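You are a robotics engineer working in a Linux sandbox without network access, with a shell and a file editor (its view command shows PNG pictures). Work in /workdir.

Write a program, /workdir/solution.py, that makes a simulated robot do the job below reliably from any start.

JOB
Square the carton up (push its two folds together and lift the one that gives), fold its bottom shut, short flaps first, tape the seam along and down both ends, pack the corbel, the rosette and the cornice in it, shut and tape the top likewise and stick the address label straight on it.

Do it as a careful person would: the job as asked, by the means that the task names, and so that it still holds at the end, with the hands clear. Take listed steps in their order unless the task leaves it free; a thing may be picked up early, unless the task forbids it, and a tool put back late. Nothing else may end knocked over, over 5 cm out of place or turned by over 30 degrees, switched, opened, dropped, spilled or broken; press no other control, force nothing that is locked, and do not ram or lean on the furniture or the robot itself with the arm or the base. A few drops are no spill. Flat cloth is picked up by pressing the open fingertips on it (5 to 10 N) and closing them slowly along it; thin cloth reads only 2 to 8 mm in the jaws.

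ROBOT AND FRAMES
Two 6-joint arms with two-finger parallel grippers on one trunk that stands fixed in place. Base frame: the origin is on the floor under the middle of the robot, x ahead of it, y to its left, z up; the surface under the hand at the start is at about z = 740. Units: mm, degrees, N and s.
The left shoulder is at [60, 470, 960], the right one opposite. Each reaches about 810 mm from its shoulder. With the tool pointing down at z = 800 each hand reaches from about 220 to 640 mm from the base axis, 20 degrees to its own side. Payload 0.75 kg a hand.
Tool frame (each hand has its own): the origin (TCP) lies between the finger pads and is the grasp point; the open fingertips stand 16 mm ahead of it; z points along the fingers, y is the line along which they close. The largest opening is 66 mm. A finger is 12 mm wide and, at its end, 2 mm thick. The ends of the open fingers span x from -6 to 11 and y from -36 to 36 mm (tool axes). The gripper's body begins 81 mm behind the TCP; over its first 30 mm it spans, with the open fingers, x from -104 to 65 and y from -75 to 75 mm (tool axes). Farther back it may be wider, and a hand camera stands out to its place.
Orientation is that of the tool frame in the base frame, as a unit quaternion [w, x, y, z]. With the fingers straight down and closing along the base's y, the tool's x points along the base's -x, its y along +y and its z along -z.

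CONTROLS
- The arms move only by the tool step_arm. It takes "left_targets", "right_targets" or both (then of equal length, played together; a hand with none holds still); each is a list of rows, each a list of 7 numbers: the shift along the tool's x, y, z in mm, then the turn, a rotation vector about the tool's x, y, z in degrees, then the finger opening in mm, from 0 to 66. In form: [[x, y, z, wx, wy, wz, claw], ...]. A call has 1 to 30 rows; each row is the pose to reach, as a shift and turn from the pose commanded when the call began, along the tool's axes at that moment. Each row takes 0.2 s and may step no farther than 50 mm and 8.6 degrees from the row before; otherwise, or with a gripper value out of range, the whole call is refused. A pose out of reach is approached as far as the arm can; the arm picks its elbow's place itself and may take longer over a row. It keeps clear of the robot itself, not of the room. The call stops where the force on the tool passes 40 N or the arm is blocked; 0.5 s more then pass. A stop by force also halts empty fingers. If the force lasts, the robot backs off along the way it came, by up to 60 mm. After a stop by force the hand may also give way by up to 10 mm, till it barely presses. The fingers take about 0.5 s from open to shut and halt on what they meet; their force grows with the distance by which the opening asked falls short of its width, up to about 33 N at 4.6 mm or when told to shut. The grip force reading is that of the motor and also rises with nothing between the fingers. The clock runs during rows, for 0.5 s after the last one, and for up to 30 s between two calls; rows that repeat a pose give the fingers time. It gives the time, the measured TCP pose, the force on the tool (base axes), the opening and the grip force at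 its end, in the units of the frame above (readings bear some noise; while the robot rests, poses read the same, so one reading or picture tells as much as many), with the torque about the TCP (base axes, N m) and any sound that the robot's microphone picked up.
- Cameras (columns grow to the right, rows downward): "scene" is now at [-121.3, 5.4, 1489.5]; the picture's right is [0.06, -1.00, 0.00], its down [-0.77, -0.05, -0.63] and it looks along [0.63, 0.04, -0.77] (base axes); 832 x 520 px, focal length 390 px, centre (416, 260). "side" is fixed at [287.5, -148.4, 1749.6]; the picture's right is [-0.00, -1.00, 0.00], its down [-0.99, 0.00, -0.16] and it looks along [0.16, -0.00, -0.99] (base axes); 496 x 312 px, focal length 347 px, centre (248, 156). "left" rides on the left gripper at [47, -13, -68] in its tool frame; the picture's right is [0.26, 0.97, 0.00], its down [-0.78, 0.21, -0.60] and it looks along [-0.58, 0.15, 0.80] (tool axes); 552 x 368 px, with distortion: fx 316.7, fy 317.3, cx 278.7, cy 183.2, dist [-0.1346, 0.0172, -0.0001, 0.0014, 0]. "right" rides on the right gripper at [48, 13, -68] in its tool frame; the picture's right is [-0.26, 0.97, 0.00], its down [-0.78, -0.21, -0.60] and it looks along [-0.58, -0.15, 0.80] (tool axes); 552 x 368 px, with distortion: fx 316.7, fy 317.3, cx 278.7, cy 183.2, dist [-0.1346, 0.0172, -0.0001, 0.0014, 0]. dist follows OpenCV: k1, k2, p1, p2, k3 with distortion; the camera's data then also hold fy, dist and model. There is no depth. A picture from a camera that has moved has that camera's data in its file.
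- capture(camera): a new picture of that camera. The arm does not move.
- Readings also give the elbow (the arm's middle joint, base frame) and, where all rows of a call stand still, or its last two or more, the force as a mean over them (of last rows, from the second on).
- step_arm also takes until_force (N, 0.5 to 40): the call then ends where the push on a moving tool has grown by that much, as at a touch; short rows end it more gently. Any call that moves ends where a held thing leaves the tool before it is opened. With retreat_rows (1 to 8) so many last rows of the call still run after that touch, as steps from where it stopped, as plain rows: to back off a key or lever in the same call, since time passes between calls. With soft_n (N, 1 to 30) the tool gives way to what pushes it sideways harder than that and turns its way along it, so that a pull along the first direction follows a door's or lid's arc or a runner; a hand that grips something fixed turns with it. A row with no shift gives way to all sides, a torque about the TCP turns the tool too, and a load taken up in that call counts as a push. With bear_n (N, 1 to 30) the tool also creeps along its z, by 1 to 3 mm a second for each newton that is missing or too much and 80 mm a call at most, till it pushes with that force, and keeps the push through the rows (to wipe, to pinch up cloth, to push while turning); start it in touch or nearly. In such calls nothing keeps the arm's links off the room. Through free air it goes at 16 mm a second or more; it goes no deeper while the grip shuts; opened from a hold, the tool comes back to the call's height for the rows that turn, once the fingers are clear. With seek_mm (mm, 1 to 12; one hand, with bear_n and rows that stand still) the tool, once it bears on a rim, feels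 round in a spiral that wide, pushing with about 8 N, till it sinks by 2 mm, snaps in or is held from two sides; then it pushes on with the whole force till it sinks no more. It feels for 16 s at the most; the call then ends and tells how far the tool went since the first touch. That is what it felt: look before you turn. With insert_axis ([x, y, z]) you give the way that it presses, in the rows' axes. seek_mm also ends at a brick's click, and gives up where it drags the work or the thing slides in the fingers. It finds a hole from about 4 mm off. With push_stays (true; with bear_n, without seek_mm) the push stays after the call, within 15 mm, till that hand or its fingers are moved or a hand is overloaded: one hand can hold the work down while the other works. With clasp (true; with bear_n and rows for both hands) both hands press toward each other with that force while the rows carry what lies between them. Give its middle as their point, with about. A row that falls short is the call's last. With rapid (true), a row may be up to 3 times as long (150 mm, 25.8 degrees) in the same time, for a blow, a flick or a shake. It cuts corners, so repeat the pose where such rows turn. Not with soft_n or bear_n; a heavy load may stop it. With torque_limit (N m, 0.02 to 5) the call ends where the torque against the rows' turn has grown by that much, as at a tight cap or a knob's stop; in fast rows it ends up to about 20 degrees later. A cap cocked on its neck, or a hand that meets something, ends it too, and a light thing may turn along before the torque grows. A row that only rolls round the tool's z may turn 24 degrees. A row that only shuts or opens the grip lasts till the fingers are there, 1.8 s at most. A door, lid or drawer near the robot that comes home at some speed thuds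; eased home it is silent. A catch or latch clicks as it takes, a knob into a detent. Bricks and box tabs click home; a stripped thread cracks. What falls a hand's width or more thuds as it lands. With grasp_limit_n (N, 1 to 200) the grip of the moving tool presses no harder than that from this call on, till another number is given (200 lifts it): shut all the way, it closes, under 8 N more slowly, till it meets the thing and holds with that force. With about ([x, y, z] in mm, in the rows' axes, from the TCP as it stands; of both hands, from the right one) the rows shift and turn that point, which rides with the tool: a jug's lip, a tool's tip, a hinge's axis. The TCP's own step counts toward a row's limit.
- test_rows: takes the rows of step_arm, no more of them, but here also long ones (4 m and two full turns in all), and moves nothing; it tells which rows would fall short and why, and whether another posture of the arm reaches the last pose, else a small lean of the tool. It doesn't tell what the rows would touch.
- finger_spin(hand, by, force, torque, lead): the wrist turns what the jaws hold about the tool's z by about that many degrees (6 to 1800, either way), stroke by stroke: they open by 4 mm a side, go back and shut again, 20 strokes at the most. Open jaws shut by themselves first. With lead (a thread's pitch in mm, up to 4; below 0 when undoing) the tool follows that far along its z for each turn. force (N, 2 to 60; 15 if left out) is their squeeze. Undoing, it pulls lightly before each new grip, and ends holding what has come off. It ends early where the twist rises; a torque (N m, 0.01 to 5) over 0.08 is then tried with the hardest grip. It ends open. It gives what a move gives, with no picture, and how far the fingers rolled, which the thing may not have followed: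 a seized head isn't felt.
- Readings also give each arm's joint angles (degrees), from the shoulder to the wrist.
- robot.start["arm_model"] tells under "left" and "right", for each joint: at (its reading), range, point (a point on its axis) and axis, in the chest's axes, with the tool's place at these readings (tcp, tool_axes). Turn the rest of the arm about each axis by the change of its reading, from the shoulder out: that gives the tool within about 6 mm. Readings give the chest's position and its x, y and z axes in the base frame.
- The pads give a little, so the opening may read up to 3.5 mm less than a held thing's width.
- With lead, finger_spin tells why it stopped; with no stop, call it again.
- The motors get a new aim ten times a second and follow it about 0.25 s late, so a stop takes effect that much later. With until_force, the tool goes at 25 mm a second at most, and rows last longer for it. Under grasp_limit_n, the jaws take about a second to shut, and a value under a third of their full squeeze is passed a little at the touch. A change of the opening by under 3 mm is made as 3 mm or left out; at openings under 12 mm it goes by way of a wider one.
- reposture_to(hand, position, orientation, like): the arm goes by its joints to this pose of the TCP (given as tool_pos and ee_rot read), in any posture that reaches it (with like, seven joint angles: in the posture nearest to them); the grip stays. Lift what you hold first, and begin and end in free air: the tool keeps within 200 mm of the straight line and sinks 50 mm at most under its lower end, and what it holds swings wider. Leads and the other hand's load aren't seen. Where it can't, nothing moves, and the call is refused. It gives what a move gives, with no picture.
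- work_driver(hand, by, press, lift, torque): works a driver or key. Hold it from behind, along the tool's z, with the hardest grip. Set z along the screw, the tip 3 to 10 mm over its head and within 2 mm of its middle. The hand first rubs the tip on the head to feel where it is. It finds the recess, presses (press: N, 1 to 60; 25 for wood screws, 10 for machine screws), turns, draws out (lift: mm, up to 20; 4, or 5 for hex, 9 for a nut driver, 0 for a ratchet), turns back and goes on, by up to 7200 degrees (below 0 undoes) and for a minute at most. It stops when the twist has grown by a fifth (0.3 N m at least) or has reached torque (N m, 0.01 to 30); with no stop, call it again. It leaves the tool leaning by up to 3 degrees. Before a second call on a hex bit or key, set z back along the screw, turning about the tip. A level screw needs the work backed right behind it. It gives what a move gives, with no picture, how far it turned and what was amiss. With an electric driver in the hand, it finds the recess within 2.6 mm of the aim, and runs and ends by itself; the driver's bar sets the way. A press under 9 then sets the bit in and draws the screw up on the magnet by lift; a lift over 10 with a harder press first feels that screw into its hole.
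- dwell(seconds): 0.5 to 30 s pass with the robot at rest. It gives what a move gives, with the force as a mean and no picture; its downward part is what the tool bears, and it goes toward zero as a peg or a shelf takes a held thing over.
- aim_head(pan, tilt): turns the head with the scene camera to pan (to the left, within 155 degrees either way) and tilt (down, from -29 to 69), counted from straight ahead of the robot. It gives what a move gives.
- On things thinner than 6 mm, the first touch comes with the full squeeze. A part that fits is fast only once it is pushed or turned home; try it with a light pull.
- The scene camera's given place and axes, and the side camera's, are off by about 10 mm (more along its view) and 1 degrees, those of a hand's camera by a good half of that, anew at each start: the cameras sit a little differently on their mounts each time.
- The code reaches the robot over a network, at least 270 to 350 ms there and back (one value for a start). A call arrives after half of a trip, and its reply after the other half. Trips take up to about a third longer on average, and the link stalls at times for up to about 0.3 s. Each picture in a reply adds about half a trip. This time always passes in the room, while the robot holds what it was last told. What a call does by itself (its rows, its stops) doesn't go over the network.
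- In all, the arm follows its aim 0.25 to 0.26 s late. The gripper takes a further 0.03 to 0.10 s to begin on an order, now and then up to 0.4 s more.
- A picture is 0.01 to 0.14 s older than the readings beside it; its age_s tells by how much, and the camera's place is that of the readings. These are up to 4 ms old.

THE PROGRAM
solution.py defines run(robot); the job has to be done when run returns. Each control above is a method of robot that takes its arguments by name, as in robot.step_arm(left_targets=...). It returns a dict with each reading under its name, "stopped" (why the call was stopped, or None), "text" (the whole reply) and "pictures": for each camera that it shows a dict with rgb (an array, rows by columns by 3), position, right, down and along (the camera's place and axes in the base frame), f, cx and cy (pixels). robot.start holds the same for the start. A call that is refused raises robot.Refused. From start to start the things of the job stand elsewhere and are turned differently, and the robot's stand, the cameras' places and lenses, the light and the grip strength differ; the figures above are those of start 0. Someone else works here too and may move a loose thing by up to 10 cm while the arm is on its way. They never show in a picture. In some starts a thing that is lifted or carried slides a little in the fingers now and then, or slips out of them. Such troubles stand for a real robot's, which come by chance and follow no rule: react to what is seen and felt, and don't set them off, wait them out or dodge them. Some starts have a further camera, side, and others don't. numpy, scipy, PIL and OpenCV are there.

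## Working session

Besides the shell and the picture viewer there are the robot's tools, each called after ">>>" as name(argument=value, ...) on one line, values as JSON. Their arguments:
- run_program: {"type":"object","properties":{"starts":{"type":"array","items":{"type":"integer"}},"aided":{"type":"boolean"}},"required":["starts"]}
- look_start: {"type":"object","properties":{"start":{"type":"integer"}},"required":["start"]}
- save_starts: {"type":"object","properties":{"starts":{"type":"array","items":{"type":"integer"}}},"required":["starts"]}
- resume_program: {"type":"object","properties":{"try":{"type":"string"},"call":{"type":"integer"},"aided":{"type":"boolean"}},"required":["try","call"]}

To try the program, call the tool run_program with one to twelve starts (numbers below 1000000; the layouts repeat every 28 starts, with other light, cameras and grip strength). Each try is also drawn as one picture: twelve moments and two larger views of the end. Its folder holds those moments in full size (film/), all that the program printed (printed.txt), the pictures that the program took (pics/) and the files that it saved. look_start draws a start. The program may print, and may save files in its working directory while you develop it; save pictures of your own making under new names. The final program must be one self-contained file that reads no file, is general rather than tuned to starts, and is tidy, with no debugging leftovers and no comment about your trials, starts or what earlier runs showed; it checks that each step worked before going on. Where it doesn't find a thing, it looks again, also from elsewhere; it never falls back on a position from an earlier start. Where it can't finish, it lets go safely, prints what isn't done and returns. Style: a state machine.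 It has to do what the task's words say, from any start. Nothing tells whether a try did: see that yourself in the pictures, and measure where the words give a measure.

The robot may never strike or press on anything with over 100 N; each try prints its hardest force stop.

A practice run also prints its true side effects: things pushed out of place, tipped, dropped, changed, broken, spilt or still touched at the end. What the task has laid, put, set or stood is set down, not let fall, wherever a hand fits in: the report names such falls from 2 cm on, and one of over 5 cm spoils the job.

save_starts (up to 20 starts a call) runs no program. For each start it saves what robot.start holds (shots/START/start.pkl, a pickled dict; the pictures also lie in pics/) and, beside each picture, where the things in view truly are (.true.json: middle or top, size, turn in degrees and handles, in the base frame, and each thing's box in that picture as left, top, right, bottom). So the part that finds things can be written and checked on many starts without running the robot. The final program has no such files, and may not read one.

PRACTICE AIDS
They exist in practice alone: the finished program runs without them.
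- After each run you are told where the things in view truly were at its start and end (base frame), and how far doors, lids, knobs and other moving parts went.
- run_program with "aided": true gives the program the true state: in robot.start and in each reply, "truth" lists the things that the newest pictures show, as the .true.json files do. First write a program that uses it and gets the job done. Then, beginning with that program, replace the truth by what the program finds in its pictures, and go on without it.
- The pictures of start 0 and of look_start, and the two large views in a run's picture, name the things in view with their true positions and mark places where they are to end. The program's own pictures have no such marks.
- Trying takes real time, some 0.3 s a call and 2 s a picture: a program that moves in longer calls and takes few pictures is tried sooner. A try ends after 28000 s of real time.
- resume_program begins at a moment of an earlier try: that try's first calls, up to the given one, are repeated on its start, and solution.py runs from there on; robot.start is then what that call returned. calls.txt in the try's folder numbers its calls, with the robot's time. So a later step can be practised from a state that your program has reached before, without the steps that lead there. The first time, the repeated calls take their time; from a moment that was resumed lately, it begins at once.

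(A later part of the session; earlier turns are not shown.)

>>> run_program(starts=[2016,2017,2018,2019,2022,2023,2025,2027,2028,2030,2033,2038], aided=false)

```text
start 2016: the program ran to its end; ended at 1514 s after 723 calls; force stops 1, the hardest at 40 N; side effects: none; picture: runs/093_start2016/film.png
truly, at the start (base frame, mm): carton middle [440.0, -190.0, 742.0], turned -90.0 degrees; corbel middle [402.0, -53.0, 765.0], turned 178.0 degrees; carton inside top [398.0, -190.0, 818.0], turned -90.0 degrees; rosette middle [329.0, 88.0, 751.0], turned 141.0 degrees; cornice middle [544.0, 94.0, 757.0], turned 46.0 degrees; address label middle [635.0, -415.0, 815.0], turned -90.0 degrees; carton back wall middle [440.0, -340.0, 751.0], turned to 178.0 degrees (shut 90.0, open 0.0); carton back bottom flap middle [354.0, -340.0, 751.0], turned to 0.0 degrees (shut 90.0, open 0.0); carton back top flap middle [526.0, -340.0, 751.0], turned to 0.0 degrees (shut 90.0, open 0.0); carton front bottom flap middle [354.0, -190.0, 742.0], turned to 0.0 degrees (shut 90.0, open 0.0); carton left wall middle [440.0, -160.0, 748.0], turned to 2.0 degrees (shut 90.0, open 0.0); carton left bottom flap middle [358.0, -160.0, 748.0], turned to 0.0 degrees (shut 90.0, open 0.0); carton front top flap middle [526.0, -190.0, 742.0], turned to 0.0 degrees (shut 90.0, open 0.0); carton left top flap middle [522.0, -160.0, 748.0], turned to 0.0 degrees (shut 90.0, open 0.0); red tape gun middle [448.0, -571.0, 769.0], turned 2.0 degrees; label feeder middle [661.0, -415.0, 777.0], turned -90.0 degrees
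truly, at the end (base frame, mm): carton middle [343.0, -189.0, 790.0], turned 140.0 degrees; corbel middle [440.0, -149.0, 772.0], turned 47.0 degrees; carton inside top [393.0, -130.0, 748.0], turned 140.0 degrees; rosette middle [400.0, -103.0, 756.0], turned 51.0 degrees; cornice middle [393.0, -126.0, 784.0], turned -128.0 degrees; address label middle [366.0, -149.0, 840.0], turned -130.0 degrees; cheek block middle [360.0, 310.0, 760.0], turned -90.0 degrees; red pillar middle [455.0, 310.0, 784.0], turned -90.0 degrees; red tape gun middle [442.0, -563.0, 769.0], turned 2.0 degrees; mould slipper middle [405.0, 510.0, 800.0], turned -90.0 degrees; green pillar middle [455.0, 250.0, 789.0], turned -90.0 degrees; cheek block middle [360.0, 248.0, 760.0], turned -90.0 degrees; brace middle [535.0, 335.0, 745.0], turned -90.0 degrees; brass wing nut middle [370.0, 178.0, 750.0], turned -90.0 degrees; brass wing nut middle [440.0, 178.0, 750.0], turned -90.0 degrees; carton front top flap middle [368.0, -160.0, 838.0], turned to 90.3 degrees (shut 90.0, open 0.0)
truly, parts that move: carton back wall turns from 90 (shut) to 0 (open) degrees: 178 at the start, 91.8 to 178 on the way, 92.6 at the end; carton back bottom flap turns from 90 (shut) to 0 (open) degrees: 0 at the start, -2.3 to 90.3 on the way, 90 at the end; carton back top flap turns from 90 (shut) to 0 (open) degrees: 0 at the start, -1.2 to 90.4 on the way, 90.3 at the end; carton front bottom flap turns from 90 (shut) to 0 (open) degrees: 0 at the start, -4.2 to 90.3 on the way, 90 at the end; carton left wall turns from 90 (shut) to 0 (open) degrees: 2 at the start, 2 to 88.2 on the way, 87.4 at the end; carton left bottom flap turns from 90 (shut) to 0 (open) degrees: 0 at the start, 0 to 156.9 on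 the way, 89.7 at the end; carton front top flap turns from 90 (shut) to 0 (open) degrees: 0 at the start, -3.5 to 90.3 on the way, 90.3 at the end; carton left top flap turns from 90 (shut) to 0 (open) degrees: 0 at the start, 0 to 91.9 on the way, 90 at the end
    0 s: survey
   42 s: clear table
   77 s: clear table
  117 s: clear table
  157 s: clear table
  194 s: clear table
  194 s: lay out
  245 s: lay out
  283 s: lay out
  293 s: square up
  356 s: wedge
  385 s: stand up
  421 s: crease first
  478 s: crease second
  509 s: fold long
  558 s: tape
  703 s: shelve gun
  742 s: check tape
  786 s: turn over
  860 s: to bench
  906 s: pack
  958 s: pack
 1012 s: pack
 1061 s: pack
 1061 s: fold top
 1168 s: tape
 1308 s: shelve gun
 1345 s: check tape
 1390 s: take label
 1422 s: stick label
 1446 s: dab label

start 2017: the program ran to its end; ended at 1420 s after 687 calls; force stops 0; side effects: none; picture: runs/093_start2017/film.png
truly, at the start (base frame, mm): carton middle [490.0, -140.0, 742.0], turned -90.0 degrees; corbel middle [469.0, 24.0, 765.0], turned 97.0 degrees; carton inside top [448.0, -140.0, 818.0], turned -90.0 degrees; rosette middle [401.0, 153.0, 751.0], turned 155.0 degrees; cornice middle [613.0, 31.0, 757.0], turned -149.0 degrees; address label middle [685.0, -365.0, 815.0], turned -90.0 degrees; carton back bottom flap middle [404.0, -290.0, 751.0], turned to 0.0 degrees (shut 90.0, open 0.0); carton front bottom flap middle [404.0, -140.0, 742.0], turned to 0.0 degrees (shut 90.0, open 0.0); carton left bottom flap middle [408.0, -110.0, 748.0], turned to 0.0 degrees (shut 90.0, open 0.0); carton back wall middle [490.0, -290.0, 751.0], turned to 178.0 degrees (shut 90.0, open 0.0); carton left wall middle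 [490.0, -110.0, 748.0], turned to 2.0 degrees (shut 90.0, open 0.0); brass wing nut middle [420.0, 228.0, 750.0], turned -90.0 degrees; brass wing nut middle [490.0, 228.0, 750.0], turned -90.0 degrees; carton back top flap middle [576.0, -290.0, 751.0], turned to 0.0 degrees (shut 90.0, open 0.0); carton front top flap middle [576.0, -140.0, 742.0], turned to 0.0 degrees (shut 90.0, open 0.0); carton left top flap middle [572.0, -110.0, 748.0], turned to 0.0 degrees (shut 90.0, open 0.0)
truly, at the end (base frame, mm): carton middle [330.0, -187.0, 790.0], turned 140.0 degrees; corbel middle [430.0, -147.0, 772.0], turned 47.0 degrees; rosette middle [389.0, -102.0, 756.0], turned 50.0 degrees; cornice middle [382.0, -124.0, 784.0], turned -131.0 degrees; address label middle [359.0, -151.0, 840.0], turned -129.0 degrees; cheek block middle [410.0, 360.0, 760.0], turned -90.0 degrees; cheek block middle [410.0, 298.0, 760.0], turned -90.0 degrees; red pillar middle [505.0, 360.0, 784.0], turned -90.0 degrees; green pillar middle [505.0, 300.0, 789.0], turned -90.0 degrees; red tape gun middle [504.0, -514.0, 769.0], turned 3.0 degrees; brass wing nut middle [420.0, 228.0, 750.0], turned -90.0 degrees; mould slipper middle [455.0, 560.0, 800.0], turned -90.0 degrees; brass wing nut middle [490.0, 228.0, 750.0], turned -90.0 degrees; carton front top flap middle [355.0, -158.0, 838.0], turned to 90.4 degrees (shut 90.0, open 0.0); carton left top flap middle [429.0, -171.0, 834.0], turned to 90.0 degrees (shut 90.0, open 0.0); brace middle [585.0, 385.0, 745.0], turned -90.0 degrees
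truly, parts that move: carton back bottom flap turns from 90 (shut) to 0 (open) degrees: 0 at the start, -2.3 to 90.3 on the way, 90 at the end; carton front bottom flap turns from 90 (shut) to 0 (open) degrees: 0 at the start, -3.3 to 90.4 on the way, 90.1 at the end; carton left bottom flap turns from 90 (shut) to 0 (open) degrees: 0 at the start, 0 to 158.1 on the way, 89.7 at the end; carton back wall turns from 90 (shut) to 0 (open) degrees: 178 at the start, 88 to 178 on the way, 92.6 at the end; carton left wall turns from 90 (shut) to 0 (open) degrees: 2 at the start, 2 to 92 on the way, 87.4 at the end; carton back top flap turns from 90 (shut) to 0 (open) degrees: 0 at the start, -2 to 90.4 on the way, 90.1 at the end; carton front top flap turns from 90 (shut) to 0 (open) degrees: 0 at the start, -2.6 to 90.4 on the way, 90.4 at the end; carton left top flap turns from 90 (shut) to 0 (open) degrees: 0 at the start, 0 to 92.2 on the way, 90 at the end
    0 s: survey
   42 s: clear table
   82 s: clear table
  120 s: clear table
  170 s: clear table
  170 s: lay out
  213 s: lay out
  223 s: square up
  283 s: wedge
  314 s: stand up
  346 s: crease first
  392 s: crease second
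  418 s: fold long
  474 s: tape
  606 s: shelve gun
  645 s: check tape
  685 s: turn over
  758 s: to bench
  802 s: pack
  853 s: pack
  898 s: pack
  939 s: pack
  985 s: pack
  985 s: fold top
 1098 s: tape
 1235 s: shelve gun
 1266 s: check tape
 1307 s: take label
 1333 s: stick label
 1356 s: dab label

start 2018: the program ran to its end; ended at 1518 s after 713 calls; force stops 1, the hardest at 40 N; side effects: none; picture: runs/093_start2018/film.png
truly, at the start (base frame, mm): carton middle [430.0, -142.0, 742.0], turned -98.0 degrees; corbel middle [248.0, 121.0, 765.0], turned 62.0 degrees; carton inside top [389.0, -136.0, 818.0], turned -98.0 degrees; rosette middle [432.0, 38.0, 751.0], turned -77.0 degrees; cornice middle [598.0, -45.0, 757.0], turned -84.0 degrees; address label middle [631.0, -391.0, 815.0], turned -93.0 degrees; carton left bottom flap middle [353.0, -101.0, 748.0], turned to 0.0 degrees (shut 90.0, open 0.0); carton left wall middle [435.0, -112.0, 748.0], turned to 2.0 degrees (shut 90.0, open 0.0); carton front bottom flap middle [345.0, -130.0, 742.0], turned to 0.0 degrees (shut 90.0, open 0.0); brass wing nut middle [390.0, 228.0, 750.0], turned -90.0 degrees; brass wing nut middle [320.0, 228.0, 750.0], turned -90.0 degrees; carton left top flap middle [516.0, -124.0, 748.0], turned to 0.0 degrees (shut 90.0, open 0.0); push knob middle [475.0, 230.0, 763.0], turned -90.0 degrees; red tape gun middle [385.0, -496.0, 769.0], turned -2.0 degrees; carton back wall middle [409.0, -291.0, 751.0], turned to 178.0 degrees (shut 90.0, open 0.0); carton front top flap middle [516.0, -155.0, 742.0], turned to 0.0 degrees (shut 90.0, open 0.0)
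truly, at the end (base frame, mm): carton middle [333.0, -183.0, 790.0], turned 140.0 degrees; corbel middle [430.0, -144.0, 772.0], turned 49.0 degrees; carton inside top [382.0, -124.0, 748.0], turned 140.0 degrees; rosette middle [391.0, -98.0, 756.0], turned -128.0 degrees; cornice middle [382.0, -116.0, 784.0], turned -126.0 degrees; address label middle [358.0, -152.0, 840.0], turned -129.0 degrees; red pillar middle [405.0, 360.0, 784.0], turned -90.0 degrees; green pillar middle [405.0, 300.0, 789.0], turned -90.0 degrees; cheek block middle [310.0, 360.0, 760.0], turned -90.0 degrees; red tape gun middle [383.0, -481.0, 769.0], turned 8.0 degrees; cheek block middle [310.0, 298.0, 760.0], turned -90.0 degrees; mould slipper middle [355.0, 560.0, 800.0], turned -90.0 degrees; brace middle [485.0, 385.0, 745.0], turned -90.0 degrees; brass wing nut middle [320.0, 228.0, 750.0], turned -90.0 degrees; brass wing nut middle [390.0, 228.0, 750.0], turned -90.0 degrees; push knob middle [475.0, 230.0, 763.0], turned -90.0 degrees
truly, parts that move: carton left bottom flap turns from 90 (shut) to 0 (open) degrees: 0 at the start, 0 to 159.6 on the way, 89.7 at the end; carton left wall turns from 90 (shut) to 0 (open) degrees: 2 at the start, 2 to 91.3 on the way, 87.4 at the end; carton front bottom flap turns from 90 (shut) to 0 (open) degrees: 0 at the start, -3.2 to 90.3 on the way, 90 at the end; carton left top flap turns from 90 (shut) to 0 (open) degrees: 0 at the start, 0 to 90.6 on the way, 90 at the end; carton back wall turns from 90 (shut) to 0 (open) degrees: 178 at the start, 88.7 to 178 on the way, 92.6 at the end; carton front top flap turns from 90 (shut) to 0 (open) degrees: 0 at the start, -1.3 to 90.4 on the way, 90.3 at the end; carton back top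 flap turns from 90 (shut) to 0 (open) degrees: 0 at the start, -2.8 to 90.4 on the way, 90.1 at the end; carton back bottom flap turns from 90 (shut) to 0 (open) degrees: 0 at the start, -2.5 to 90.3 on the way, 90 at the end
    0 s: survey
   42 s: clear table
   81 s: clear table
  115 s: clear table
  142 s: clear table
  186 s: clear table
  186 s: lay out
  233 s: lay out
  244 s: square up
  302 s: wedge
  337 s: stand up
  371 s: crease first
  422 s: crease second
  451 s: fold long
  508 s: tape
  652 s: shelve gun
  691 s: check tape
  731 s: turn over
  807 s: to bench
  858 s: pack
  909 s: pack
  958 s: pack
 1004 s: pack
 1060 s: pack
 1060 s: fold top
 1174 s: tape
 1312 s: shelve gun
 1342 s: check tape
 1384 s: take label
 1419 s: stick label
 1454 s: dab label

start 2019: the program ran to its end; ended at 1512 s after 714 calls; force stops 1, the hardest at 40 N; side effects: none; picture: runs/093_start2019/film.png
truly, at the start (base frame, mm): carton middle [412.0, -198.0, 742.0], turned -89.0 degrees; corbel middle [264.0, -5.0, 765.0], turned -118.0 degrees; carton inside top [370.0, -199.0, 818.0], turned -89.0 degrees; rosette middle [456.0, -22.0, 751.0], turned -55.0 degrees; cornice middle [368.0, 100.0, 757.0], turned -101.0 degrees; address label middle [589.0, -371.0, 815.0], turned -94.0 degrees; carton back wall middle [415.0, -348.0, 751.0], turned to 178.0 degrees (shut 90.0, open 0.0); red tape gun middle [406.0, -546.0, 769.0], turned 2.0 degrees; carton left bottom flap middle [329.0, -170.0, 748.0], turned to 0.0 degrees (shut 90.0, open 0.0); carton back top flap middle [502.0, -346.0, 751.0], turned to 0.0 degrees (shut 90.0, open 0.0); carton back bottom flap middle [329.0, -350.0, 751.0], turned to 0.0 degrees (shut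 90.0, open 0.0); carton front bottom flap middle [326.0, -200.0, 742.0], turned to 0.0 degrees (shut 90.0, open 0.0); carton left wall middle [411.0, -168.0, 748.0], turned to 2.0 degrees (shut 90.0, open 0.0); label feeder middle [614.0, -373.0, 777.0], turned -94.0 degrees; brass wing nut middle [320.0, 228.0, 750.0], turned -90.0 degrees; carton left top flap middle [494.0, -166.0, 748.0], turned to 0.0 degrees (shut 90.0, open 0.0)
truly, at the end (base frame, mm): carton middle [337.0, -189.0, 790.0], turned 140.0 degrees; corbel middle [441.0, -148.0, 772.0], turned -125.0 degrees; rosette middle [397.0, -103.0, 756.0], turned -38.0 degrees; cornice middle [391.0, -126.0, 784.0], turned -129.0 degrees; address label middle [365.0, -154.0, 840.0], turned -129.0 degrees; red pillar middle [405.0, 360.0, 784.0], turned -90.0 degrees; green pillar middle [405.0, 300.0, 789.0], turned -90.0 degrees; cheek block middle [310.0, 360.0, 760.0], turned -90.0 degrees; cheek block middle [310.0, 298.0, 760.0], turned -90.0 degrees; red tape gun middle [414.0, -541.0, 769.0], turned 2.0 degrees; mould slipper middle [355.0, 560.0, 800.0], turned -90.0 degrees; brace middle [485.0, 385.0, 745.0], turned -90.0 degrees; brass wing nut middle [320.0, 228.0, 750.0], turned -90.0 degrees; brass wing nut middle [390.0, 228.0, 750.0], turned -90.0 degrees; push knob middle [475.0, 230.0, 763.0], turned -90.0 degrees; brace middle [541.0, 385.0, 745.0], turned -90.0 degrees
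truly, parts that move: carton back wall turns from 90 (shut) to 0 (open) degrees: 178 at the start, 87.2 to 178 on the way, 92.6 at the end; carton left bottom flap turns from 90 (shut) to 0 (open) degrees: 0 at the start, 0 to 157.4 on the way, 89.7 at the end; carton back top flap turns from 90 (shut) to 0 (open) degrees: 0 at the start, -1.2 to 90.4 on the way, 90.3 at the end; carton back bottom flap turns from 90 (shut) to 0 (open) degrees: 0 at the start, -2.4 to 90.4 on the way, 90 at the end; carton front bottom flap turns from 90 (shut) to 0 (open) degrees: 0 at the start, -3.1 to 90.3 on the way, 90 at the end; carton left wall turns from 90 (shut) to 0 (open) degrees: 2 at the start, 2 to 92.8 on the way, 87.4 at the end; carton left top flap turns from 90 (shut) to 0 (open) degrees: 0 at the start, 0 to 91.1 on the way, 90 at the end; carton front top flap turns from 90 (shut) to 0 (open) degrees: 0 at the start, -5.3 to 90.4 on the way, 90.3 at the end
    0 s: survey
   40 s: clear table
   58 s: clear table
  102 s: clear table
  126 s: trouble: a move was stopped (stopped in row 6 (left hand): the held thing left the tool)
  126 s: recover
  136 s: clear table
  174 s: clear table
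  204 s: clear table
  204 s: lay out
  251 s: lay out
  293 s: lay out
  304 s: square up
  358 s: wedge
  389 s: stand up
  424 s: crease first
  473 s: crease second
  504 s: fold long
  561 s: tape
  697 s: shelve gun
  734 s: check tape
  776 s: turn over
  849 s: to bench
  895 s: pack
  946 s: pack
  994 s: pack
 1050 s: pack
 1050 s: fold top
 1159 s: tape
 1299 s: shelve gun
 1331 s: check tape
 1375 s: take label
 1409 s: stick label
 1443 s: dab label

start 2022: the program ran to its end; ended at 1485 s after 722 calls; force stops 2, the hardest at 40 N; side effects: none; picture: runs/093_start2022/film.png
truly, at the start (base frame, mm): carton middle [390.0, -140.0, 742.0], turned -90.0 degrees; corbel middle [280.0, 93.0, 765.0], turned -57.0 degrees; carton inside top [348.0, -140.0, 818.0], turned -90.0 degrees; rosette middle [495.0, 129.0, 751.0], turned 53.0 degrees; cornice middle [587.0, 16.0, 757.0], turned 3.0 degrees; address label middle [585.0, -365.0, 815.0], turned -90.0 degrees; carton left bottom flap middle [308.0, -110.0, 748.0], turned to 0.0 degrees (shut 90.0, open 0.0); carton left wall middle [390.0, -110.0, 748.0], turned to 2.0 degrees (shut 90.0, open 0.0); carton back wall middle [390.0, -290.0, 751.0], turned to 178.0 degrees (shut 90.0, open 0.0); carton front bottom flap middle [304.0, -140.0, 742.0], turned to 0.0 degrees (shut 90.0, open 0.0); carton back top flap middle [476.0, -290.0, 751.0], turned to 0.0 degrees (shut 90.0, open 0.0); carton left top flap middle [472.0, -110.0, 748.0], turned to 0.0 degrees (shut 90.0, open 0.0); brass wing nut middle [320.0, 228.0, 750.0], turned -90.0 degrees; brass wing nut middle [390.0, 228.0, 750.0], turned -90.0 degrees; carton back bottom flap middle [304.0, -290.0,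 751.0], turned to 0.0 degrees (shut 90.0, open 0.0); push knob middle [475.0, 230.0, 763.0], turned -90.0 degrees
truly, at the end (base frame, mm): carton middle [330.0, -179.0, 790.0], turned 140.0 degrees; corbel middle [431.0, -139.0, 772.0], turned -129.0 degrees; carton inside top [380.0, -120.0, 748.0], turned 140.0 degrees; rosette middle [390.0, -91.0, 756.0], turned -38.0 degrees; cornice middle [386.0, -118.0, 783.0], turned 51.0 degrees; address label middle [359.0, -143.0, 840.0], turned -130.0 degrees; red pillar middle [405.0, 360.0, 784.0], turned -90.0 degrees; cheek block middle [310.0, 360.0, 760.0], turned -90.0 degrees; green pillar middle [405.0, 300.0, 789.0], turned -90.0 degrees; red tape gun middle [404.0, -519.0, 769.0], turned 2.0 degrees; cheek block middle [310.0, 298.0, 760.0], turned -90.0 degrees; mould slipper middle [355.0, 560.0, 800.0], turned -90.0 degrees; brace middle [485.0, 385.0, 745.0], turned -90.0 degrees; brass wing nut middle [320.0, 228.0, 750.0], turned -90.0 degrees; brass wing nut middle [390.0, 228.0, 750.0], turned -90.0 degrees; push knob middle [475.0, 230.0, 763.0], turned -90.0 degrees
truly, parts that move: carton left bottom flap turns from 90 (shut) to 0 (open) degrees: 0 at the start, 0 to 160.4 on the way, 89.7 at the end; carton left wall turns from 90 (shut) to 0 (open) degrees: 2 at the start, 2 to 90.4 on the way, 87.5 at the end; carton back wall turns from 90 (shut) to 0 (open) degrees: 178 at the start, 89.6 to 178 on the way, 92.5 at the end; carton front bottom flap turns from 90 (shut) to 0 (open) degrees: 0 at the start, -3.3 to 90.5 on the way, 90 at the end; carton back top flap turns from 90 (shut) to 0 (open) degrees: 0 at the start, -2.3 to 90.5 on the way, 90.2 at the end; carton left top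 flap turns from 90 (shut) to 0 (open) degrees: 0 at the start, 0 to 91.2 on the way, 90.1 at the end; carton back bottom flap turns from 90 (shut) to 0 (open) degrees: 0 at the start, -2 to 90.4 on the way, 90 at the end; carton front top flap turns from 90 (shut) to 0 (open) degrees: 0 at the start, -2.9 to 90.4 on the way, 90.4 at the end
    0 s: survey
   44 s: clear table
   84 s: clear table
  121 s: clear table
  172 s: clear table
  172 s: lay out
  218 s: lay out
  229 s: square up
  285 s: wedge
  316 s: stand up
  350 s: crease first
  399 s: crease second
  429 s: fold long
  487 s: tape
  632 s: shelve gun
  665 s: check tape
  705 s: turn over
  779 s: to bench
  820 s: pack
  872 s: pack
  918 s: pack
  963 s: pack
 1013 s: pack
 1013 s: fold top
 1130 s: tape
 1268 s: shelve gun
 1298 s: check tape
 1339 s: take label
 1368 s: stick label
 1385 s: trouble: the controller broke the call off; the robot may have moved
 1385 s: recover
 1405 s: trouble: a move was stopped (stopped in row 17 (right hand): the force on the tool passed its limit at 40 N (the readings are from after the stop))
 1405 s: recover
 1412 s: dab label

start 2023: the program ran to its end; ended at 1389 s after 647 calls; force stops 1, the hardest at 40 N; side effects: none; picture: runs/093_start2023/film.png
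truly, at the start (base frame, mm): carton middle [400.0, -112.0, 742.0], turned -89.0 degrees; corbel middle [320.0, 49.0, 765.0], turned 177.0 degrees; carton inside top [358.0, -113.0, 818.0], turned -89.0 degrees; rosette middle [410.0, 153.0, 751.0], turned -79.0 degrees; cornice middle [527.0, 83.0, 757.0], turned -180.0 degrees; address label middle [566.0, -309.0, 815.0], turned -89.0 degrees; brass wing nut middle [320.0, 228.0, 750.0], turned -90.0 degrees; brass wing nut middle [390.0, 228.0, 750.0], turned -90.0 degrees; green pillar middle [405.0, 300.0, 789.0], turned -90.0 degrees; push knob middle [475.0, 230.0, 763.0], turned -90.0 degrees; cheek block middle [310.0, 298.0, 760.0], turned -90.0 degrees; carton left bottom flap middle [317.0, -83.0, 748.0], turned to 0.0 degrees (shut 90.0, open 0.0); carton left wall middle [399.0, -82.0, 748.0], turned to 2.0 degrees (shut 90.0, open 0.0); red pillar middle [405.0, 360.0, 784.0], turned -90.0 degrees; carton front bottom flap middle [313.0, -114.0, 742.0], turned to 0.0 degrees (shut 90.0, open 0.0); carton back bottom flap middle [316.0, -264.0, 751.0], turned to 0.0 degrees (shut 90.0, open 0.0)
truly, at the end (base frame, mm): carton middle [338.0, -191.0, 790.0], turned 139.0 degrees; corbel middle [439.0, -157.0, 772.0], turned -128.0 degrees; carton inside top [389.0, -133.0, 748.0], turned 139.0 degrees; cornice middle [390.0, -131.0, 784.0], turned 48.0 degrees; address label middle [366.0, -159.0, 840.0], turned -131.0 degrees; red pillar middle [405.0, 360.0, 784.0], turned -90.0 degrees; green pillar middle [405.0, 300.0, 789.0], turned -90.0 degrees; cheek block middle [310.0, 360.0, 760.0], turned -90.0 degrees; cheek block middle [310.0, 298.0, 760.0], turned -90.0 degrees; red tape gun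 middle [469.0, -487.0, 769.0], turned 18.0 degrees; mould slipper middle [355.0, 560.0, 800.0], turned -90.0 degrees; brace middle [485.0, 385.0, 745.0], turned -90.0 degrees; brass wing nut middle [320.0, 228.0, 750.0], turned -90.0 degrees; brass wing nut middle [390.0, 228.0, 750.0], turned -90.0 degrees; push knob middle [475.0, 230.0, 763.0], turned -90.0 degrees; brace middle [541.0, 385.0, 745.0], turned -90.0 degrees
truly, parts that move: carton left bottom flap turns from 90 (shut) to 0 (open) degrees: 0 at the start, 0 to 155.3 on the way, 89.7 at the end; carton left wall turns from 90 (shut) to 0 (open) degrees: 2 at the start, 2 to 91.9 on the way, 88.2 at the end; carton front bottom flap turns from 90 (shut) to 0 (open) degrees: 0 at the start, -3.1 to 90.4 on the way, 90 at the end; carton back bottom flap turns from 90 (shut) to 0 (open) degrees: 0 at the start, -2.2 to 90.4 on the way, 90 at the end; carton back wall turns from 90 (shut) to 0 (open) degrees: 178 at the start, 88.1 to 178 on the way, 91.8 at the end; carton left top flap turns from 90 (shut) to 0 (open) degrees: 0 at the start, 0 to 93.3 on the way, 90.1 at the end; carton back top flap turns from 90 (shut) to 0 (open) degrees: 0 at the start, -1.3 to 90.5 on the way, 90 at the end; carton front top flap turns from 90 (shut) to 0 (open) degrees: 0 at the start, -3.7 to 90.4 on the way, 90.4 at the end
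    0 s: survey
   41 s: clear table
   66 s: clear table
  114 s: clear table
  146 s: clear table
  179 s: clear table
  179 s: lay out
  221 s: lay out
  231 s: square up
  286 s: wedge
  317 s: stand up
  351 s: crease first
  394 s: crease second
  421 s: fold long
  482 s: tape
  620 s: shelve gun
  650 s: check tape
  690 s: turn over
  767 s: to bench
  814 s: pack
  862 s: pack
  902 s: pack
  947 s: pack
  947 s: fold top
 1057 s: tape
 1197 s: shelve gun
 1232 s: check tape
 1274 s: take label
 1301 s: stick label
 1325 s: dab label

start 2025: the program ran to its end; ended at 1554 s after 738 calls; force stops 0; side effects: none; picture: runs/093_start2025/film.png
truly, at the start (base frame, mm): carton middle [397.0, -114.0, 742.0], turned -69.0 degrees; corbel middle [348.0, 84.0, 765.0], turned -112.0 degrees; carton inside top [358.0, -129.0, 818.0], turned -69.0 degrees; rosette middle [470.0, 85.0, 751.0], turned 92.0 degrees; cornice middle [581.0, -1.0, 757.0], turned 171.0 degrees; address label middle [630.0, -376.0, 815.0], turned -83.0 degrees; carton left bottom flap middle [310.0, -115.0, 748.0], turned to 0.0 degrees (shut 90.0, open 0.0); carton left wall middle [387.0, -86.0, 748.0], turned to 2.0 degrees (shut 90.0, open 0.0); carton front bottom flap middle [316.0, -144.0, 742.0], turned to 0.0 degrees (shut 90.0, open 0.0); carton back bottom flap middle [369.0, -285.0, 751.0], turned to 0.0 degrees (shut 90.0, open 0.0); brass wing nut middle [320.0, 228.0, 750.0], turned -90.0 degrees; carton left top flap middle [464.0, -57.0, 748.0], turned to 0.0 degrees (shut 90.0, open 0.0); carton back wall middle [450.0, -254.0, 751.0], turned to 178.0 degrees (shut 90.0, open 0.0); brass wing nut middle [390.0, 228.0, 750.0], turned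 -90.0 degrees; carton front top flap middle [478.0, -84.0, 742.0], turned to 0.0 degrees (shut 90.0, open 0.0); cheek block middle [310.0, 298.0, 760.0], turned -90.0 degrees
truly, at the end (base frame, mm): carton middle [332.0, -190.0, 790.0], turned 141.0 degrees; carton inside top [380.0, -131.0, 748.0], turned 141.0 degrees; rosette middle [387.0, -105.0, 756.0], turned 49.0 degrees; cornice middle [381.0, -124.0, 784.0], turned 49.0 degrees; address label middle [356.0, -153.0, 840.0], turned -128.0 degrees; red pillar middle [405.0, 360.0, 784.0], turned -90.0 degrees; green pillar middle [405.0, 300.0, 789.0], turned -90.0 degrees; cheek block middle [310.0, 360.0, 760.0], turned -90.0 degrees; red tape gun middle [368.0, -444.0, 769.0], turned 17.0 degrees; cheek block middle [310.0, 298.0, 760.0], turned -90.0 degrees; mould slipper middle [355.0, 560.0, 800.0], turned -90.0 degrees; brace middle [485.0, 385.0, 745.0], turned -90.0 degrees; brass wing nut middle [320.0, 228.0, 750.0], turned -90.0 degrees; brass wing nut middle [390.0, 228.0, 750.0], turned -90.0 degrees; push knob middle [475.0, 230.0, 763.0], turned -90.0 degrees; brace middle [541.0, 385.0, 745.0], turned -90.0 degrees
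truly, parts that move: carton left bottom flap turns from 90 (shut) to 0 (open) degrees: 0 at the start, 0 to 159.2 on the way, 89.7 at the end; carton left wall turns from 90 (shut) to 0 (open) degrees: 2 at the start, 2 to 91 on the way, 87.4 at the end; carton front bottom flap turns from 90 (shut) to 0 (open) degrees: 0 at the start, -3.4 to 90.4 on the way, 90 at the end; carton back bottom flap turns from 90 (shut) to 0 (open) degrees: 0 at the start, -2 to 90.4 on the way, 90 at the end; carton left top flap turns from 90 (shut) to 0 (open) degrees: 0 at the start, 0 to 90.1 on the way, 90 at the end; carton back wall turns from 90 (shut) to 0 (open) degrees: 178 at the start, 89 to 178 on the way, 92.6 at the end; carton front top flap turns from 90 (shut) to 0 (open) degrees: 0 at the start, -4.6 to 90.3 on the way, 90.3 at the end; carton back top flap turns from 90 (shut) to 0 (open) degrees: 0 at the start, -1.9 to 90.4 on the way, 90.2 at the end
    0 s: survey
   42 s: clear table
   61 s: clear table
   89 s: trouble: a move was stopped (stopped in row 3 (left hand): the held thing left the tool)
   89 s: recover
  100 s: clear table
  138 s: clear table
  162 s: trouble: a move was stopped (stopped in row 3 (left hand): the held thing left the tool)
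  162 s: recover
  172 s: clear table
  211 s: clear table
  252 s: clear table
  252 s: lay out
  312 s: lay out
  356 s: lay out
  366 s: square up
  425 s: wedge
  455 s: stand up
  491 s: crease first
  540 s: crease second
  568 s: fold long
  618 s: tape
  763 s: shelve gun
  805 s: check tape
  842 s: turn over
  916 s: to bench
  961 s: pack
 1012 s: pack
 1061 s: pack
 1112 s: pack
 1112 s: fold top
 1220 s: tape
 1354 s: shelve gun
 1394 s: check tape
 1433 s: take label
 1462 s: stick label
 1487 s: dab label

start 2027: the program ran to its end; ended at 1510 s after 719 calls; force stops 2, the hardest at 40 N; side effects: none; picture: runs/093_start2027/film.png
truly, at the start (base frame, mm): carton middle [390.0, -140.0, 742.0], turned -90.0 degrees; corbel middle [261.0, 84.0, 765.0], turned 160.0 degrees; carton inside top [348.0, -140.0, 818.0], turned -90.0 degrees; rosette middle [420.0, 34.0, 751.0], turned -112.0 degrees; cornice middle [592.0, 1.0, 757.0], turned 61.0 degrees; address label middle [585.0, -365.0, 815.0], turned -90.0 degrees; carton left wall middle [390.0, -110.0, 748.0], turned to 2.0 degrees (shut 90.0, open 0.0); carton left bottom flap middle [308.0, -110.0, 748.0], turned to 0.0 degrees (shut 90.0, open 0.0); brass wing nut middle [320.0, 228.0, 750.0], turned -90.0 degrees; brass wing nut middle [390.0, 228.0, 750.0], turned -90.0 degrees; carton left top flap middle [472.0, -110.0, 748.0], turned to 0.0 degrees (shut 90.0, open 0.0); push knob middle [475.0, 230.0, 763.0], turned -90.0 degrees; carton front bottom flap middle [304.0, -140.0, 742.0], turned to 0.0 degrees (shut 90.0, open 0.0); carton back wall middle [390.0, -290.0, 751.0], turned to 178.0 degrees (shut 90.0, open 0.0); green pillar middle [405.0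, 300.0, 789.0], turned -90.0 degrees; carton back bottom flap middle [304.0, -290.0, 751.0], turned to 0.0 degrees (shut 90.0, open 0.0)
truly, at the end (base frame, mm): carton middle [330.0, -184.0, 790.0], turned 140.0 degrees; corbel middle [430.0, -143.0, 772.0], turned -129.0 degrees; carton inside top [380.0, -125.0, 748.0], turned 140.0 degrees; rosette middle [386.0, -99.0, 756.0], turned -132.0 degrees; cornice middle [380.0, -118.0, 784.0], turned 49.0 degrees; address label middle [357.0, -150.0, 840.0], turned -131.0 degrees; red pillar middle [405.0, 360.0, 784.0], turned -90.0 degrees; green pillar middle [405.0, 300.0, 789.0], turned -90.0 degrees; cheek block middle [310.0, 360.0, 760.0], turned -90.0 degrees; red tape gun middle [399.0, -511.0, 769.0], turned 8.0 degrees; cheek block middle [310.0, 298.0, 760.0], turned -90.0 degrees; mould slipper middle [355.0, 560.0, 800.0], turned -90.0 degrees; brace middle [485.0, 385.0, 745.0], turned -90.0 degrees; brass wing nut middle [320.0, 228.0, 750.0], turned -90.0 degrees; brass wing nut middle [390.0, 228.0, 750.0], turned -90.0 degrees; push knob middle [475.0, 230.0, 763.0], turned -90.0 degrees
truly, parts that move: carton left wall turns from 90 (shut) to 0 (open) degrees: 2 at the start, 2 to 92.4 on the way, 87.4 at the end; carton left bottom flap turns from 90 (shut) to 0 (open) degrees: 0 at the start, 0 to 159.1 on the way, 89.7 at the end; carton left top flap turns from 90 (shut) to 0 (open) degrees: 0 at the start, 0 to 90.3 on the way, 90 at the end; carton front bottom flap turns from 90 (shut) to 0 (open) degrees: 0 at the start, -2.9 to 90.3 on the way, 90 at the end; carton back wall turns from 90 (shut) to 0 (open) degrees: 178 at the start, 87.6 to 178 on the way, 92.6 at the end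; carton back bottom flap turns from 90 (shut) to 0 (open) degrees: 0 at the start, -2 to 90.4 on the way, 90 at the end; carton back top flap turns from 90 (shut) to 0 (open) degrees: 0 at the start, -2 to 90.4 on the way, 90 at the end; carton front top flap turns from 90 (shut) to 0 (open) degrees: 0 at the start, -2.1 to 90.4 on the way, 90.3 at the end
    0 s: survey
   43 s: clear table
   96 s: clear table
  132 s: clear table
  179 s: clear table
  179 s: lay out
  228 s: lay out
  239 s: square up
  295 s: wedge
  328 s: stand up
  363 s: crease first
  414 s: crease second
  442 s: fold long
  496 s: tape
  638 s: shelve gun
  669 s: check tape
  710 s: turn over
  789 s: to bench
  832 s: pack
  882 s: pack
  929 s: pack
  973 s: pack
 1023 s: pack
 1023 s: fold top
 1136 s: tape
 1275 s: shelve gun
 1306 s: check tape
 1348 s: take label
 1381 s: stick label
 1398 s: trouble: the controller broke the call off; the robot may have moved
 1398 s: recover
 1407 s: trouble: the controller broke the call off; the robot may have moved
 1407 s: recover
 1417 s: trouble: the controller broke the call off; the robot may have moved
 1417 s: recover
 1432 s: dab label
 1432 s: trouble: row 2 steps farther than a row can; nothing moved
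 1432 s: recover
 1442 s: dab label

start 2028: the program ran to its end; ended at 1393 s after 680 calls; force stops 2, the hardest at 43 N; side effects: none; picture: runs/093_start2028/film.png
truly, at the start (base frame, mm): carton middle [329.0, -154.0, 742.0], turned -85.0 degrees; corbel middle [561.0, -137.0, 765.0], turned -156.0 degrees; carton inside top [288.0, -158.0, 818.0], turned -85.0 degrees; rosette middle [573.0, 8.0, 751.0], turned 160.0 degrees; cornice middle [274.0, 73.0, 757.0], turned -72.0 degrees; address label middle [585.0, -365.0, 815.0], turned -90.0 degrees; carton back wall middle [343.0, -303.0, 751.0], turned to 178.0 degrees (shut 90.0, open 0.0); carton back top flap middle [429.0, -296.0, 751.0], turned to 0.0 degrees (shut 90.0, open 0.0); carton left wall middle [327.0, -124.0, 748.0], turned to 2.0 degrees (shut 90.0, open 0.0); carton left bottom flap middle [245.0, -131.0, 748.0], turned to 0.0 degrees (shut 90.0, open 0.0); carton back bottom flap middle [257.0, -311.0, 751.0], turned to 0.0 degrees (shut 90.0, open 0.0); carton left top flap middle [409.0, -117.0, 748.0], turned to 0.0 degrees (shut 90.0, open 0.0); carton front top flap middle [415.0, -146.0, 742.0], turned to 0.0 degrees (shut 90.0, open 0.0); carton front bottom flap middle [243.0, -161.0, 742.0], turned to 0.0 degrees (shut 90.0, open 0.0); red tape gun middle [399.0, -521.0, 769.0], turned 2.0 degrees; brass wing nut middle [320.0, 228.0, 750.0], turned -90.0 degrees
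truly, at the end (base frame, mm): carton middle [335.0, -182.0, 790.0], turned 140.0 degrees; corbel middle [436.0, -143.0, 772.0], turned -130.0 degrees; carton inside top [385.0, -123.0, 748.0], turned 140.0 degrees; rosette middle [395.0, -95.0, 756.0], turned -129.0 degrees; cornice middle [389.0, -122.0, 783.0], turned -127.0 degrees; address label middle [366.0, -150.0, 840.0], turned -131.0 degrees; red pillar middle [405.0, 360.0, 784.0], turned -90.0 degrees; green pillar middle [405.0, 300.0, 789.0], turned -90.0 degrees; cheek block middle [310.0, 360.0, 760.0], turned -90.0 degrees; red tape gun middle [407.0, -512.0, 769.0], turned 2.0 degrees; cheek block middle [310.0, 298.0, 760.0], turned -90.0 degrees; mould slipper middle [355.0, 560.0, 800.0], turned -90.0 degrees; brace middle [485.0, 385.0, 745.0], turned -90.0 degrees; brass wing nut middle [320.0, 228.0, 750.0], turned -90.0 degrees; brass wing nut middle [390.0, 228.0, 750.0], turned -90.0 degrees; push knob middle [475.0, 230.0, 763.0], turned -90.0 degrees
truly, parts that move: carton back wall turns from 90 (shut) to 0 (open) degrees: 178 at the start, 87.3 to 178 on the way, 92.6 at the end; carton back top flap turns from 90 (shut) to 0 (open) degrees: 0 at the start, -0.8 to 90.4 on the way, 90.2 at the end; carton left wall turns from 90 (shut) to 0 (open) degrees: 2 at the start, 2 to 92.7 on the way, 87.4 at the end; carton left bottom flap turns from 90 (shut) to 0 (open) degrees: 0 at the start, 0 to 156.2 on the way, 89.7 at the end; carton back bottom flap turns from 90 (shut) to 0 (open) degrees: 0 at the start, -1.7 to 90.3 on the way, 90 at the end; carton left top flap turns from 90 (shut) to 0 (open) degrees: 0 at the start, 0 to 91.4 on the way, 90 at the end; carton front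 top flap turns from 90 (shut) to 0 (open) degrees: 0 at the start, -1.3 to 90.3 on the way, 90.3 at the end; carton front bottom flap turns from 90 (shut) to 0 (open) degrees: 0 at the start, -3 to 90.4 on the way, 90 at the end
    0 s: survey
   39 s: clear table
   83 s: clear table
  118 s: clear table
  158 s: clear table
  158 s: lay out
  203 s: lay out
  215 s: square up
  273 s: wedge
  307 s: stand up
  340 s: crease first
  386 s: crease second
  411 s: fold long
  467 s: tape
  599 s: shelve gun
  631 s: check tape
  672 s: turn over
  749 s: to bench
  794 s: pack
  841 s: pack
  898 s: pack
  943 s: pack
  943 s: fold top
 1050 s: tape
 1192 s: shelve gun
 1225 s: check tape
 1266 s: take label
 1296 s: stick label
 1330 s: dab label

start 2030: the program ran to its end; ended at 349 s after 120 calls; force stops 0; side effects: none; picture: runs/093_start2030/film.png
truly, at the start (base frame, mm): carton middle [454.0, -150.0, 742.0], turned -94.0 degrees; corbel middle [384.0, 20.0, 765.0], turned -176.0 degrees; carton inside top [412.0, -147.0, 818.0], turned -94.0 degrees; rosette middle [622.0, -7.0, 751.0], turned 82.0 degrees; cornice middle [457.0, 121.0, 757.0], turned 43.0 degrees; address label middle [701.0, -372.0, 815.0], turned -94.0 degrees; carton left bottom flap middle [373.0, -114.0, 748.0], turned to 0.0 degrees (shut 90.0, open 0.0); carton front bottom flap middle [368.0, -144.0, 742.0], turned to 0.0 degrees (shut 90.0, open 0.0); carton back bottom flap middle [357.0, -293.0, 751.0], turned to 0.0 degrees (shut 90.0, open 0.0); carton left wall middle [456.0, -119.0, 748.0], turned to 2.0 degrees (shut 90.0, open 0.0); brass wing nut middle [420.0, 228.0, 750.0], turned -90.0 degrees; carton back wall middle [443.0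, -299.0, 751.0], turned to 178.0 degrees (shut 90.0, open 0.0); cheek block middle [410.0, 298.0, 760.0], turned -90.0 degrees; brass wing nut middle [490.0, 228.0, 750.0], turned -90.0 degrees; carton left top flap middle [538.0, -125.0, 748.0], turned to 0.0 degrees (shut 90.0, open 0.0); carton front top flap middle [540.0, -155.0, 742.0], turned to 0.0 degrees (shut 90.0, open 0.0)
truly, at the end (base frame, mm): carton middle [454.0, -150.0, 742.0], turned -94.0 degrees; corbel middle [384.0, 20.0, 765.0], turned -176.0 degrees; carton inside top [412.0, -147.0, 818.0], turned -94.0 degrees; rosette middle [622.0, -7.0, 751.0], turned 82.0 degrees; cornice middle [457.0, 121.0, 757.0], turned 43.0 degrees; address label middle [701.0, -372.0, 815.0], turned -94.0 degrees; cheek block middle [410.0, 360.0, 760.0], turned -90.0 degrees; cheek block middle [410.0, 298.0, 760.0], turned -90.0 degrees; red pillar middle [505.0, 360.0, 784.0], turned -90.0 degrees; green pillar middle [505.0, 300.0, 789.0], turned -90.0 degrees; red tape gun middle [474.0, -489.0, 769.0], turned 7.0 degrees; carton right bottom flap middle [359.0, -324.0, 744.0], turned to -0.0 degrees (shut 90.0, open 0.0); brass wing nut middle [420.0, 228.0, 750.0], turned -90.0 degrees; carton back bottom flap middle [357.0, -293.0, 751.0], turned to 0.0 degrees (shut 90.0, open 0.0); mould slipper middle [455.0, 560.0, 800.0], turned -90.0 degrees; carton right wall middle [441.0, -329.0, 744.0], turned to 2.0 degrees (shut 90.0, open 0.0)
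truly, parts that move: carton left bottom flap turns from 90 (shut) to 0 (open) degrees: 0 at the start, 0 to 0 on the way, 0 at the end; carton front bottom flap turns from 90 (shut) to 0 (open) degrees: 0 at the start, 0 to 0 on the way, 0 at the end; carton back bottom flap turns from 90 (shut) to 0 (open) degrees: 0 at the start, 0 to 0 on the way, 0 at the end; carton left wall turns from 90 (shut) to 0 (open) degrees: 2 at the start, 2 to 2 on the way, 2 at the end; carton back wall turns from 90 (shut) to 0 (open) degrees: 178 at the start, 178 to 178 on the way, 178 at the end; carton left top flap turns from 90 (shut) to 0 (open) degrees: 0 at the start, 0 to 0 on the way, 0 at the end; carton front top flap turns from 90 (shut) to 0 (open) degrees: 0 at the start, 0 to 0 on the way, 0 at the end; carton back top flap turns from 90 (shut) to 0 (open) degrees: 0 at the start, 0 to 0 on the way, 0 at the end
    0 s: survey
   44 s: clear table
   61 s: clear table
   80 s: clear table
  100 s: clear table
  119 s: clear table
  139 s: clear table
  157 s: clear table
  176 s: clear table
  194 s: clear table
  213 s: clear table
  232 s: clear table
  253 s: clear table
  273 s: clear table
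  294 s: clear table
  315 s: clear table
  334 s: clear table
  334 s: trouble: there is no headway
  334 s: recover
  341 s: clear table
  341 s: trouble: there is no headway
  341 s: recover
  344 s: clear table
  344 s: trouble: there is no headway
  344 s: recover
  346 s: clear table
  346 s: trouble: there is no headway
  346 s: give up
Not done: the work stopped at the step 'clear table'; that and the later steps are left.

start 2033: the program ran to its end; ended at 1468 s after 685 calls; force stops 0; side effects: none; picture: runs/093_start2033/film.png
truly, at the start (base frame, mm): carton middle [397.0, -106.0, 742.0], turned -80.0 degrees; corbel middle [592.0, 59.0, 765.0], turned -117.0 degrees; carton inside top [355.0, -113.0, 818.0], turned -80.0 degrees; rosette middle [294.0, 133.0, 751.0], turned -31.0 degrees; cornice middle [418.0, 132.0, 757.0], turned 150.0 degrees; address label middle [627.0, -389.0, 815.0], turned -93.0 degrees; brass wing nut middle [320.0, 228.0, 750.0], turned -90.0 degrees; brass wing nut middle [390.0, 228.0, 750.0], turned -90.0 degrees; push knob middle [475.0, 230.0, 763.0], turned -90.0 degrees; green pillar middle [405.0, 300.0, 789.0], turned -90.0 degrees; carton left wall middle [391.0, -76.0, 748.0], turned to 2.0 degrees (shut 90.0, open 0.0); carton left bottom flap middle [310.0, -91.0, 748.0], turned to 0.0 degrees (shut 90.0, open 0.0); carton back bottom flap middle [339.0, -269.0, 751.0], turned to 0.0 degrees (shut 90.0, open 0.0); carton back wall middle [424.0, -253.0, 751.0], turned to 178.0 degrees (shut 90.0, open 0.0); cheek block middle [310.0, 298.0, 760.0], turned -90.0 degrees; carton left top flap middle [472.0, -61.0, 748.0], turned to 0.0 degrees (shut 90.0, open 0.0)
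truly, at the end (base frame, mm): carton middle [340.0, -182.0, 790.0], turned 140.0 degrees; corbel middle [440.0, -143.0, 772.0], turned 49.0 degrees; carton inside top [389.0, -123.0, 748.0], turned 140.0 degrees; rosette middle [397.0, -99.0, 756.0], turned -130.0 degrees; cornice middle [388.0, -119.0, 784.0], turned 50.0 degrees; address label middle [372.0, -150.0, 840.0], turned -129.0 degrees; red pillar middle [405.0, 360.0, 784.0], turned -90.0 degrees; green pillar middle [405.0, 300.0, 789.0], turned -90.0 degrees; cheek block middle [310.0, 360.0, 760.0], turned -90.0 degrees; red tape gun middle [398.0, -447.0, 769.0], turned 22.0 degrees; cheek block middle [310.0, 298.0, 760.0], turned -90.0 degrees; mould slipper middle [355.0, 560.0, 800.0], turned -90.0 degrees; brace middle [485.0, 385.0, 745.0], turned -90.0 degrees; brass wing nut middle [320.0, 228.0, 750.0], turned -90.0 degrees; brass wing nut middle [390.0, 228.0, 750.0], turned -90.0 degrees; push knob middle [475.0, 230.0, 763.0], turned -90.0 degrees
truly, parts that move: carton left wall turns from 90 (shut) to 0 (open) degrees: 2 at the start, 2 to 92 on the way, 87.4 at the end; carton left bottom flap turns from 90 (shut) to 0 (open) degrees: 0 at the start, 0 to 158.4 on the way, 89.7 at the end; carton back bottom flap turns from 90 (shut) to 0 (open) degrees: 0 at the start, -2.8 to 90.4 on the way, 90 at the end; carton back wall turns from 90 (shut) to 0 (open) degrees: 178 at the start, 88 to 178 on the way, 92.6 at the end; carton left top flap turns from 90 (shut) to 0 (open) degrees: 0 at the start, 0 to 90.5 on the way, 90 at the end; carton front bottom flap turns from 90 (shut) to 0 (open) degrees: 0 at the start, -3.1 to 90.4 on the way, 90 at the end; carton back top flap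 turns from 90 (shut) to 0 (open) degrees: 0 at the start, -2.8 to 90.4 on the way, 90 at the end; carton front top flap turns from 90 (shut) to 0 (open) degrees: 0 at the start, -3.6 to 90.4 on the way, 90.4 at the end
    0 s: survey
   39 s: clear table
   80 s: clear table
  117 s: clear table
  173 s: clear table
  173 s: lay out
  231 s: lay out
  242 s: square up
  301 s: wedge
  332 s: stand up
  364 s: crease first
  412 s: crease second
  438 s: fold long
  498 s: tape
  646 s: shelve gun
  688 s: check tape
  726 s: turn over
  805 s: to bench
  850 s: pack
  914 s: pack
  960 s: pack
 1011 s: pack
 1011 s: fold top
 1123 s: tape
 1262 s: shelve gun
 1293 s: check tape
 1335 s: take label
 1366 s: stick label
 1392 s: dab label

start 2038: the simulator could not run this start; take another
```

```bash
cd /workdir; cmp solution.py tmp/sol_093.py && echo same; ls runs/093_start2030/pics | grep png | head -60 | tr '\n' ' '; echo; ls runs/093_start2016/film | tr '\n' ' '; echo
python3 - <<'E'
from PIL import Image, ImageDraw
import glob
ks=[2016,2017,2018,2019,2022,2023,2025,2027,2028,2033]
o=Image.new('RGB',(5*330,2*330))
for i,k in enumerate(ks):
    f=sorted(glob.glob(f'/workdir/runs/093_start{k}/pics/*_scene.png'),key=lambda p:int(p.split('/')[-1].split('_')[0]))[-1]
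    m=Image.open(f).convert('RGB').crop((330,130,530,330)).resize((330,330),Image.BICUBIC); ImageDraw.Draw(m).text((4,4),str(k),fill=(255,255,0)); o.paste(m,(i%5*330,i//5*330))
o.save('/workdir/tmp/ends.png')
E
```

```text
same
000_left.png 000_right.png 000_scene.png 000_side.png 006_scene.png 010_left.png 014_right.png 017_scene.png 020_left.png 024_scene.png 028_left.png 032_scene.png 037_left.png 041_scene.png 045_left.png 049_scene.png 054_left.png 058_scene.png 062_left.png 066_scene.png 070_left.png 073_scene.png 077_left.png 080_scene.png 083_left.png 087_scene.png 090_left.png 094_scene.png 100_left.png 103_scene.png 107_left.png 111_scene.png 116_left.png 120_scene.png 125_left.png 129_scene.png 133_left.png 137_scene.png 
00_0s.png 01_100s.png 02_204s.png 03_421s.png 04_620s.png 05_686s.png 06_938s.png 07_1116s.png 08_1239s.png 09_1279s.png 10_1422s.png 11_1514s.png 
```

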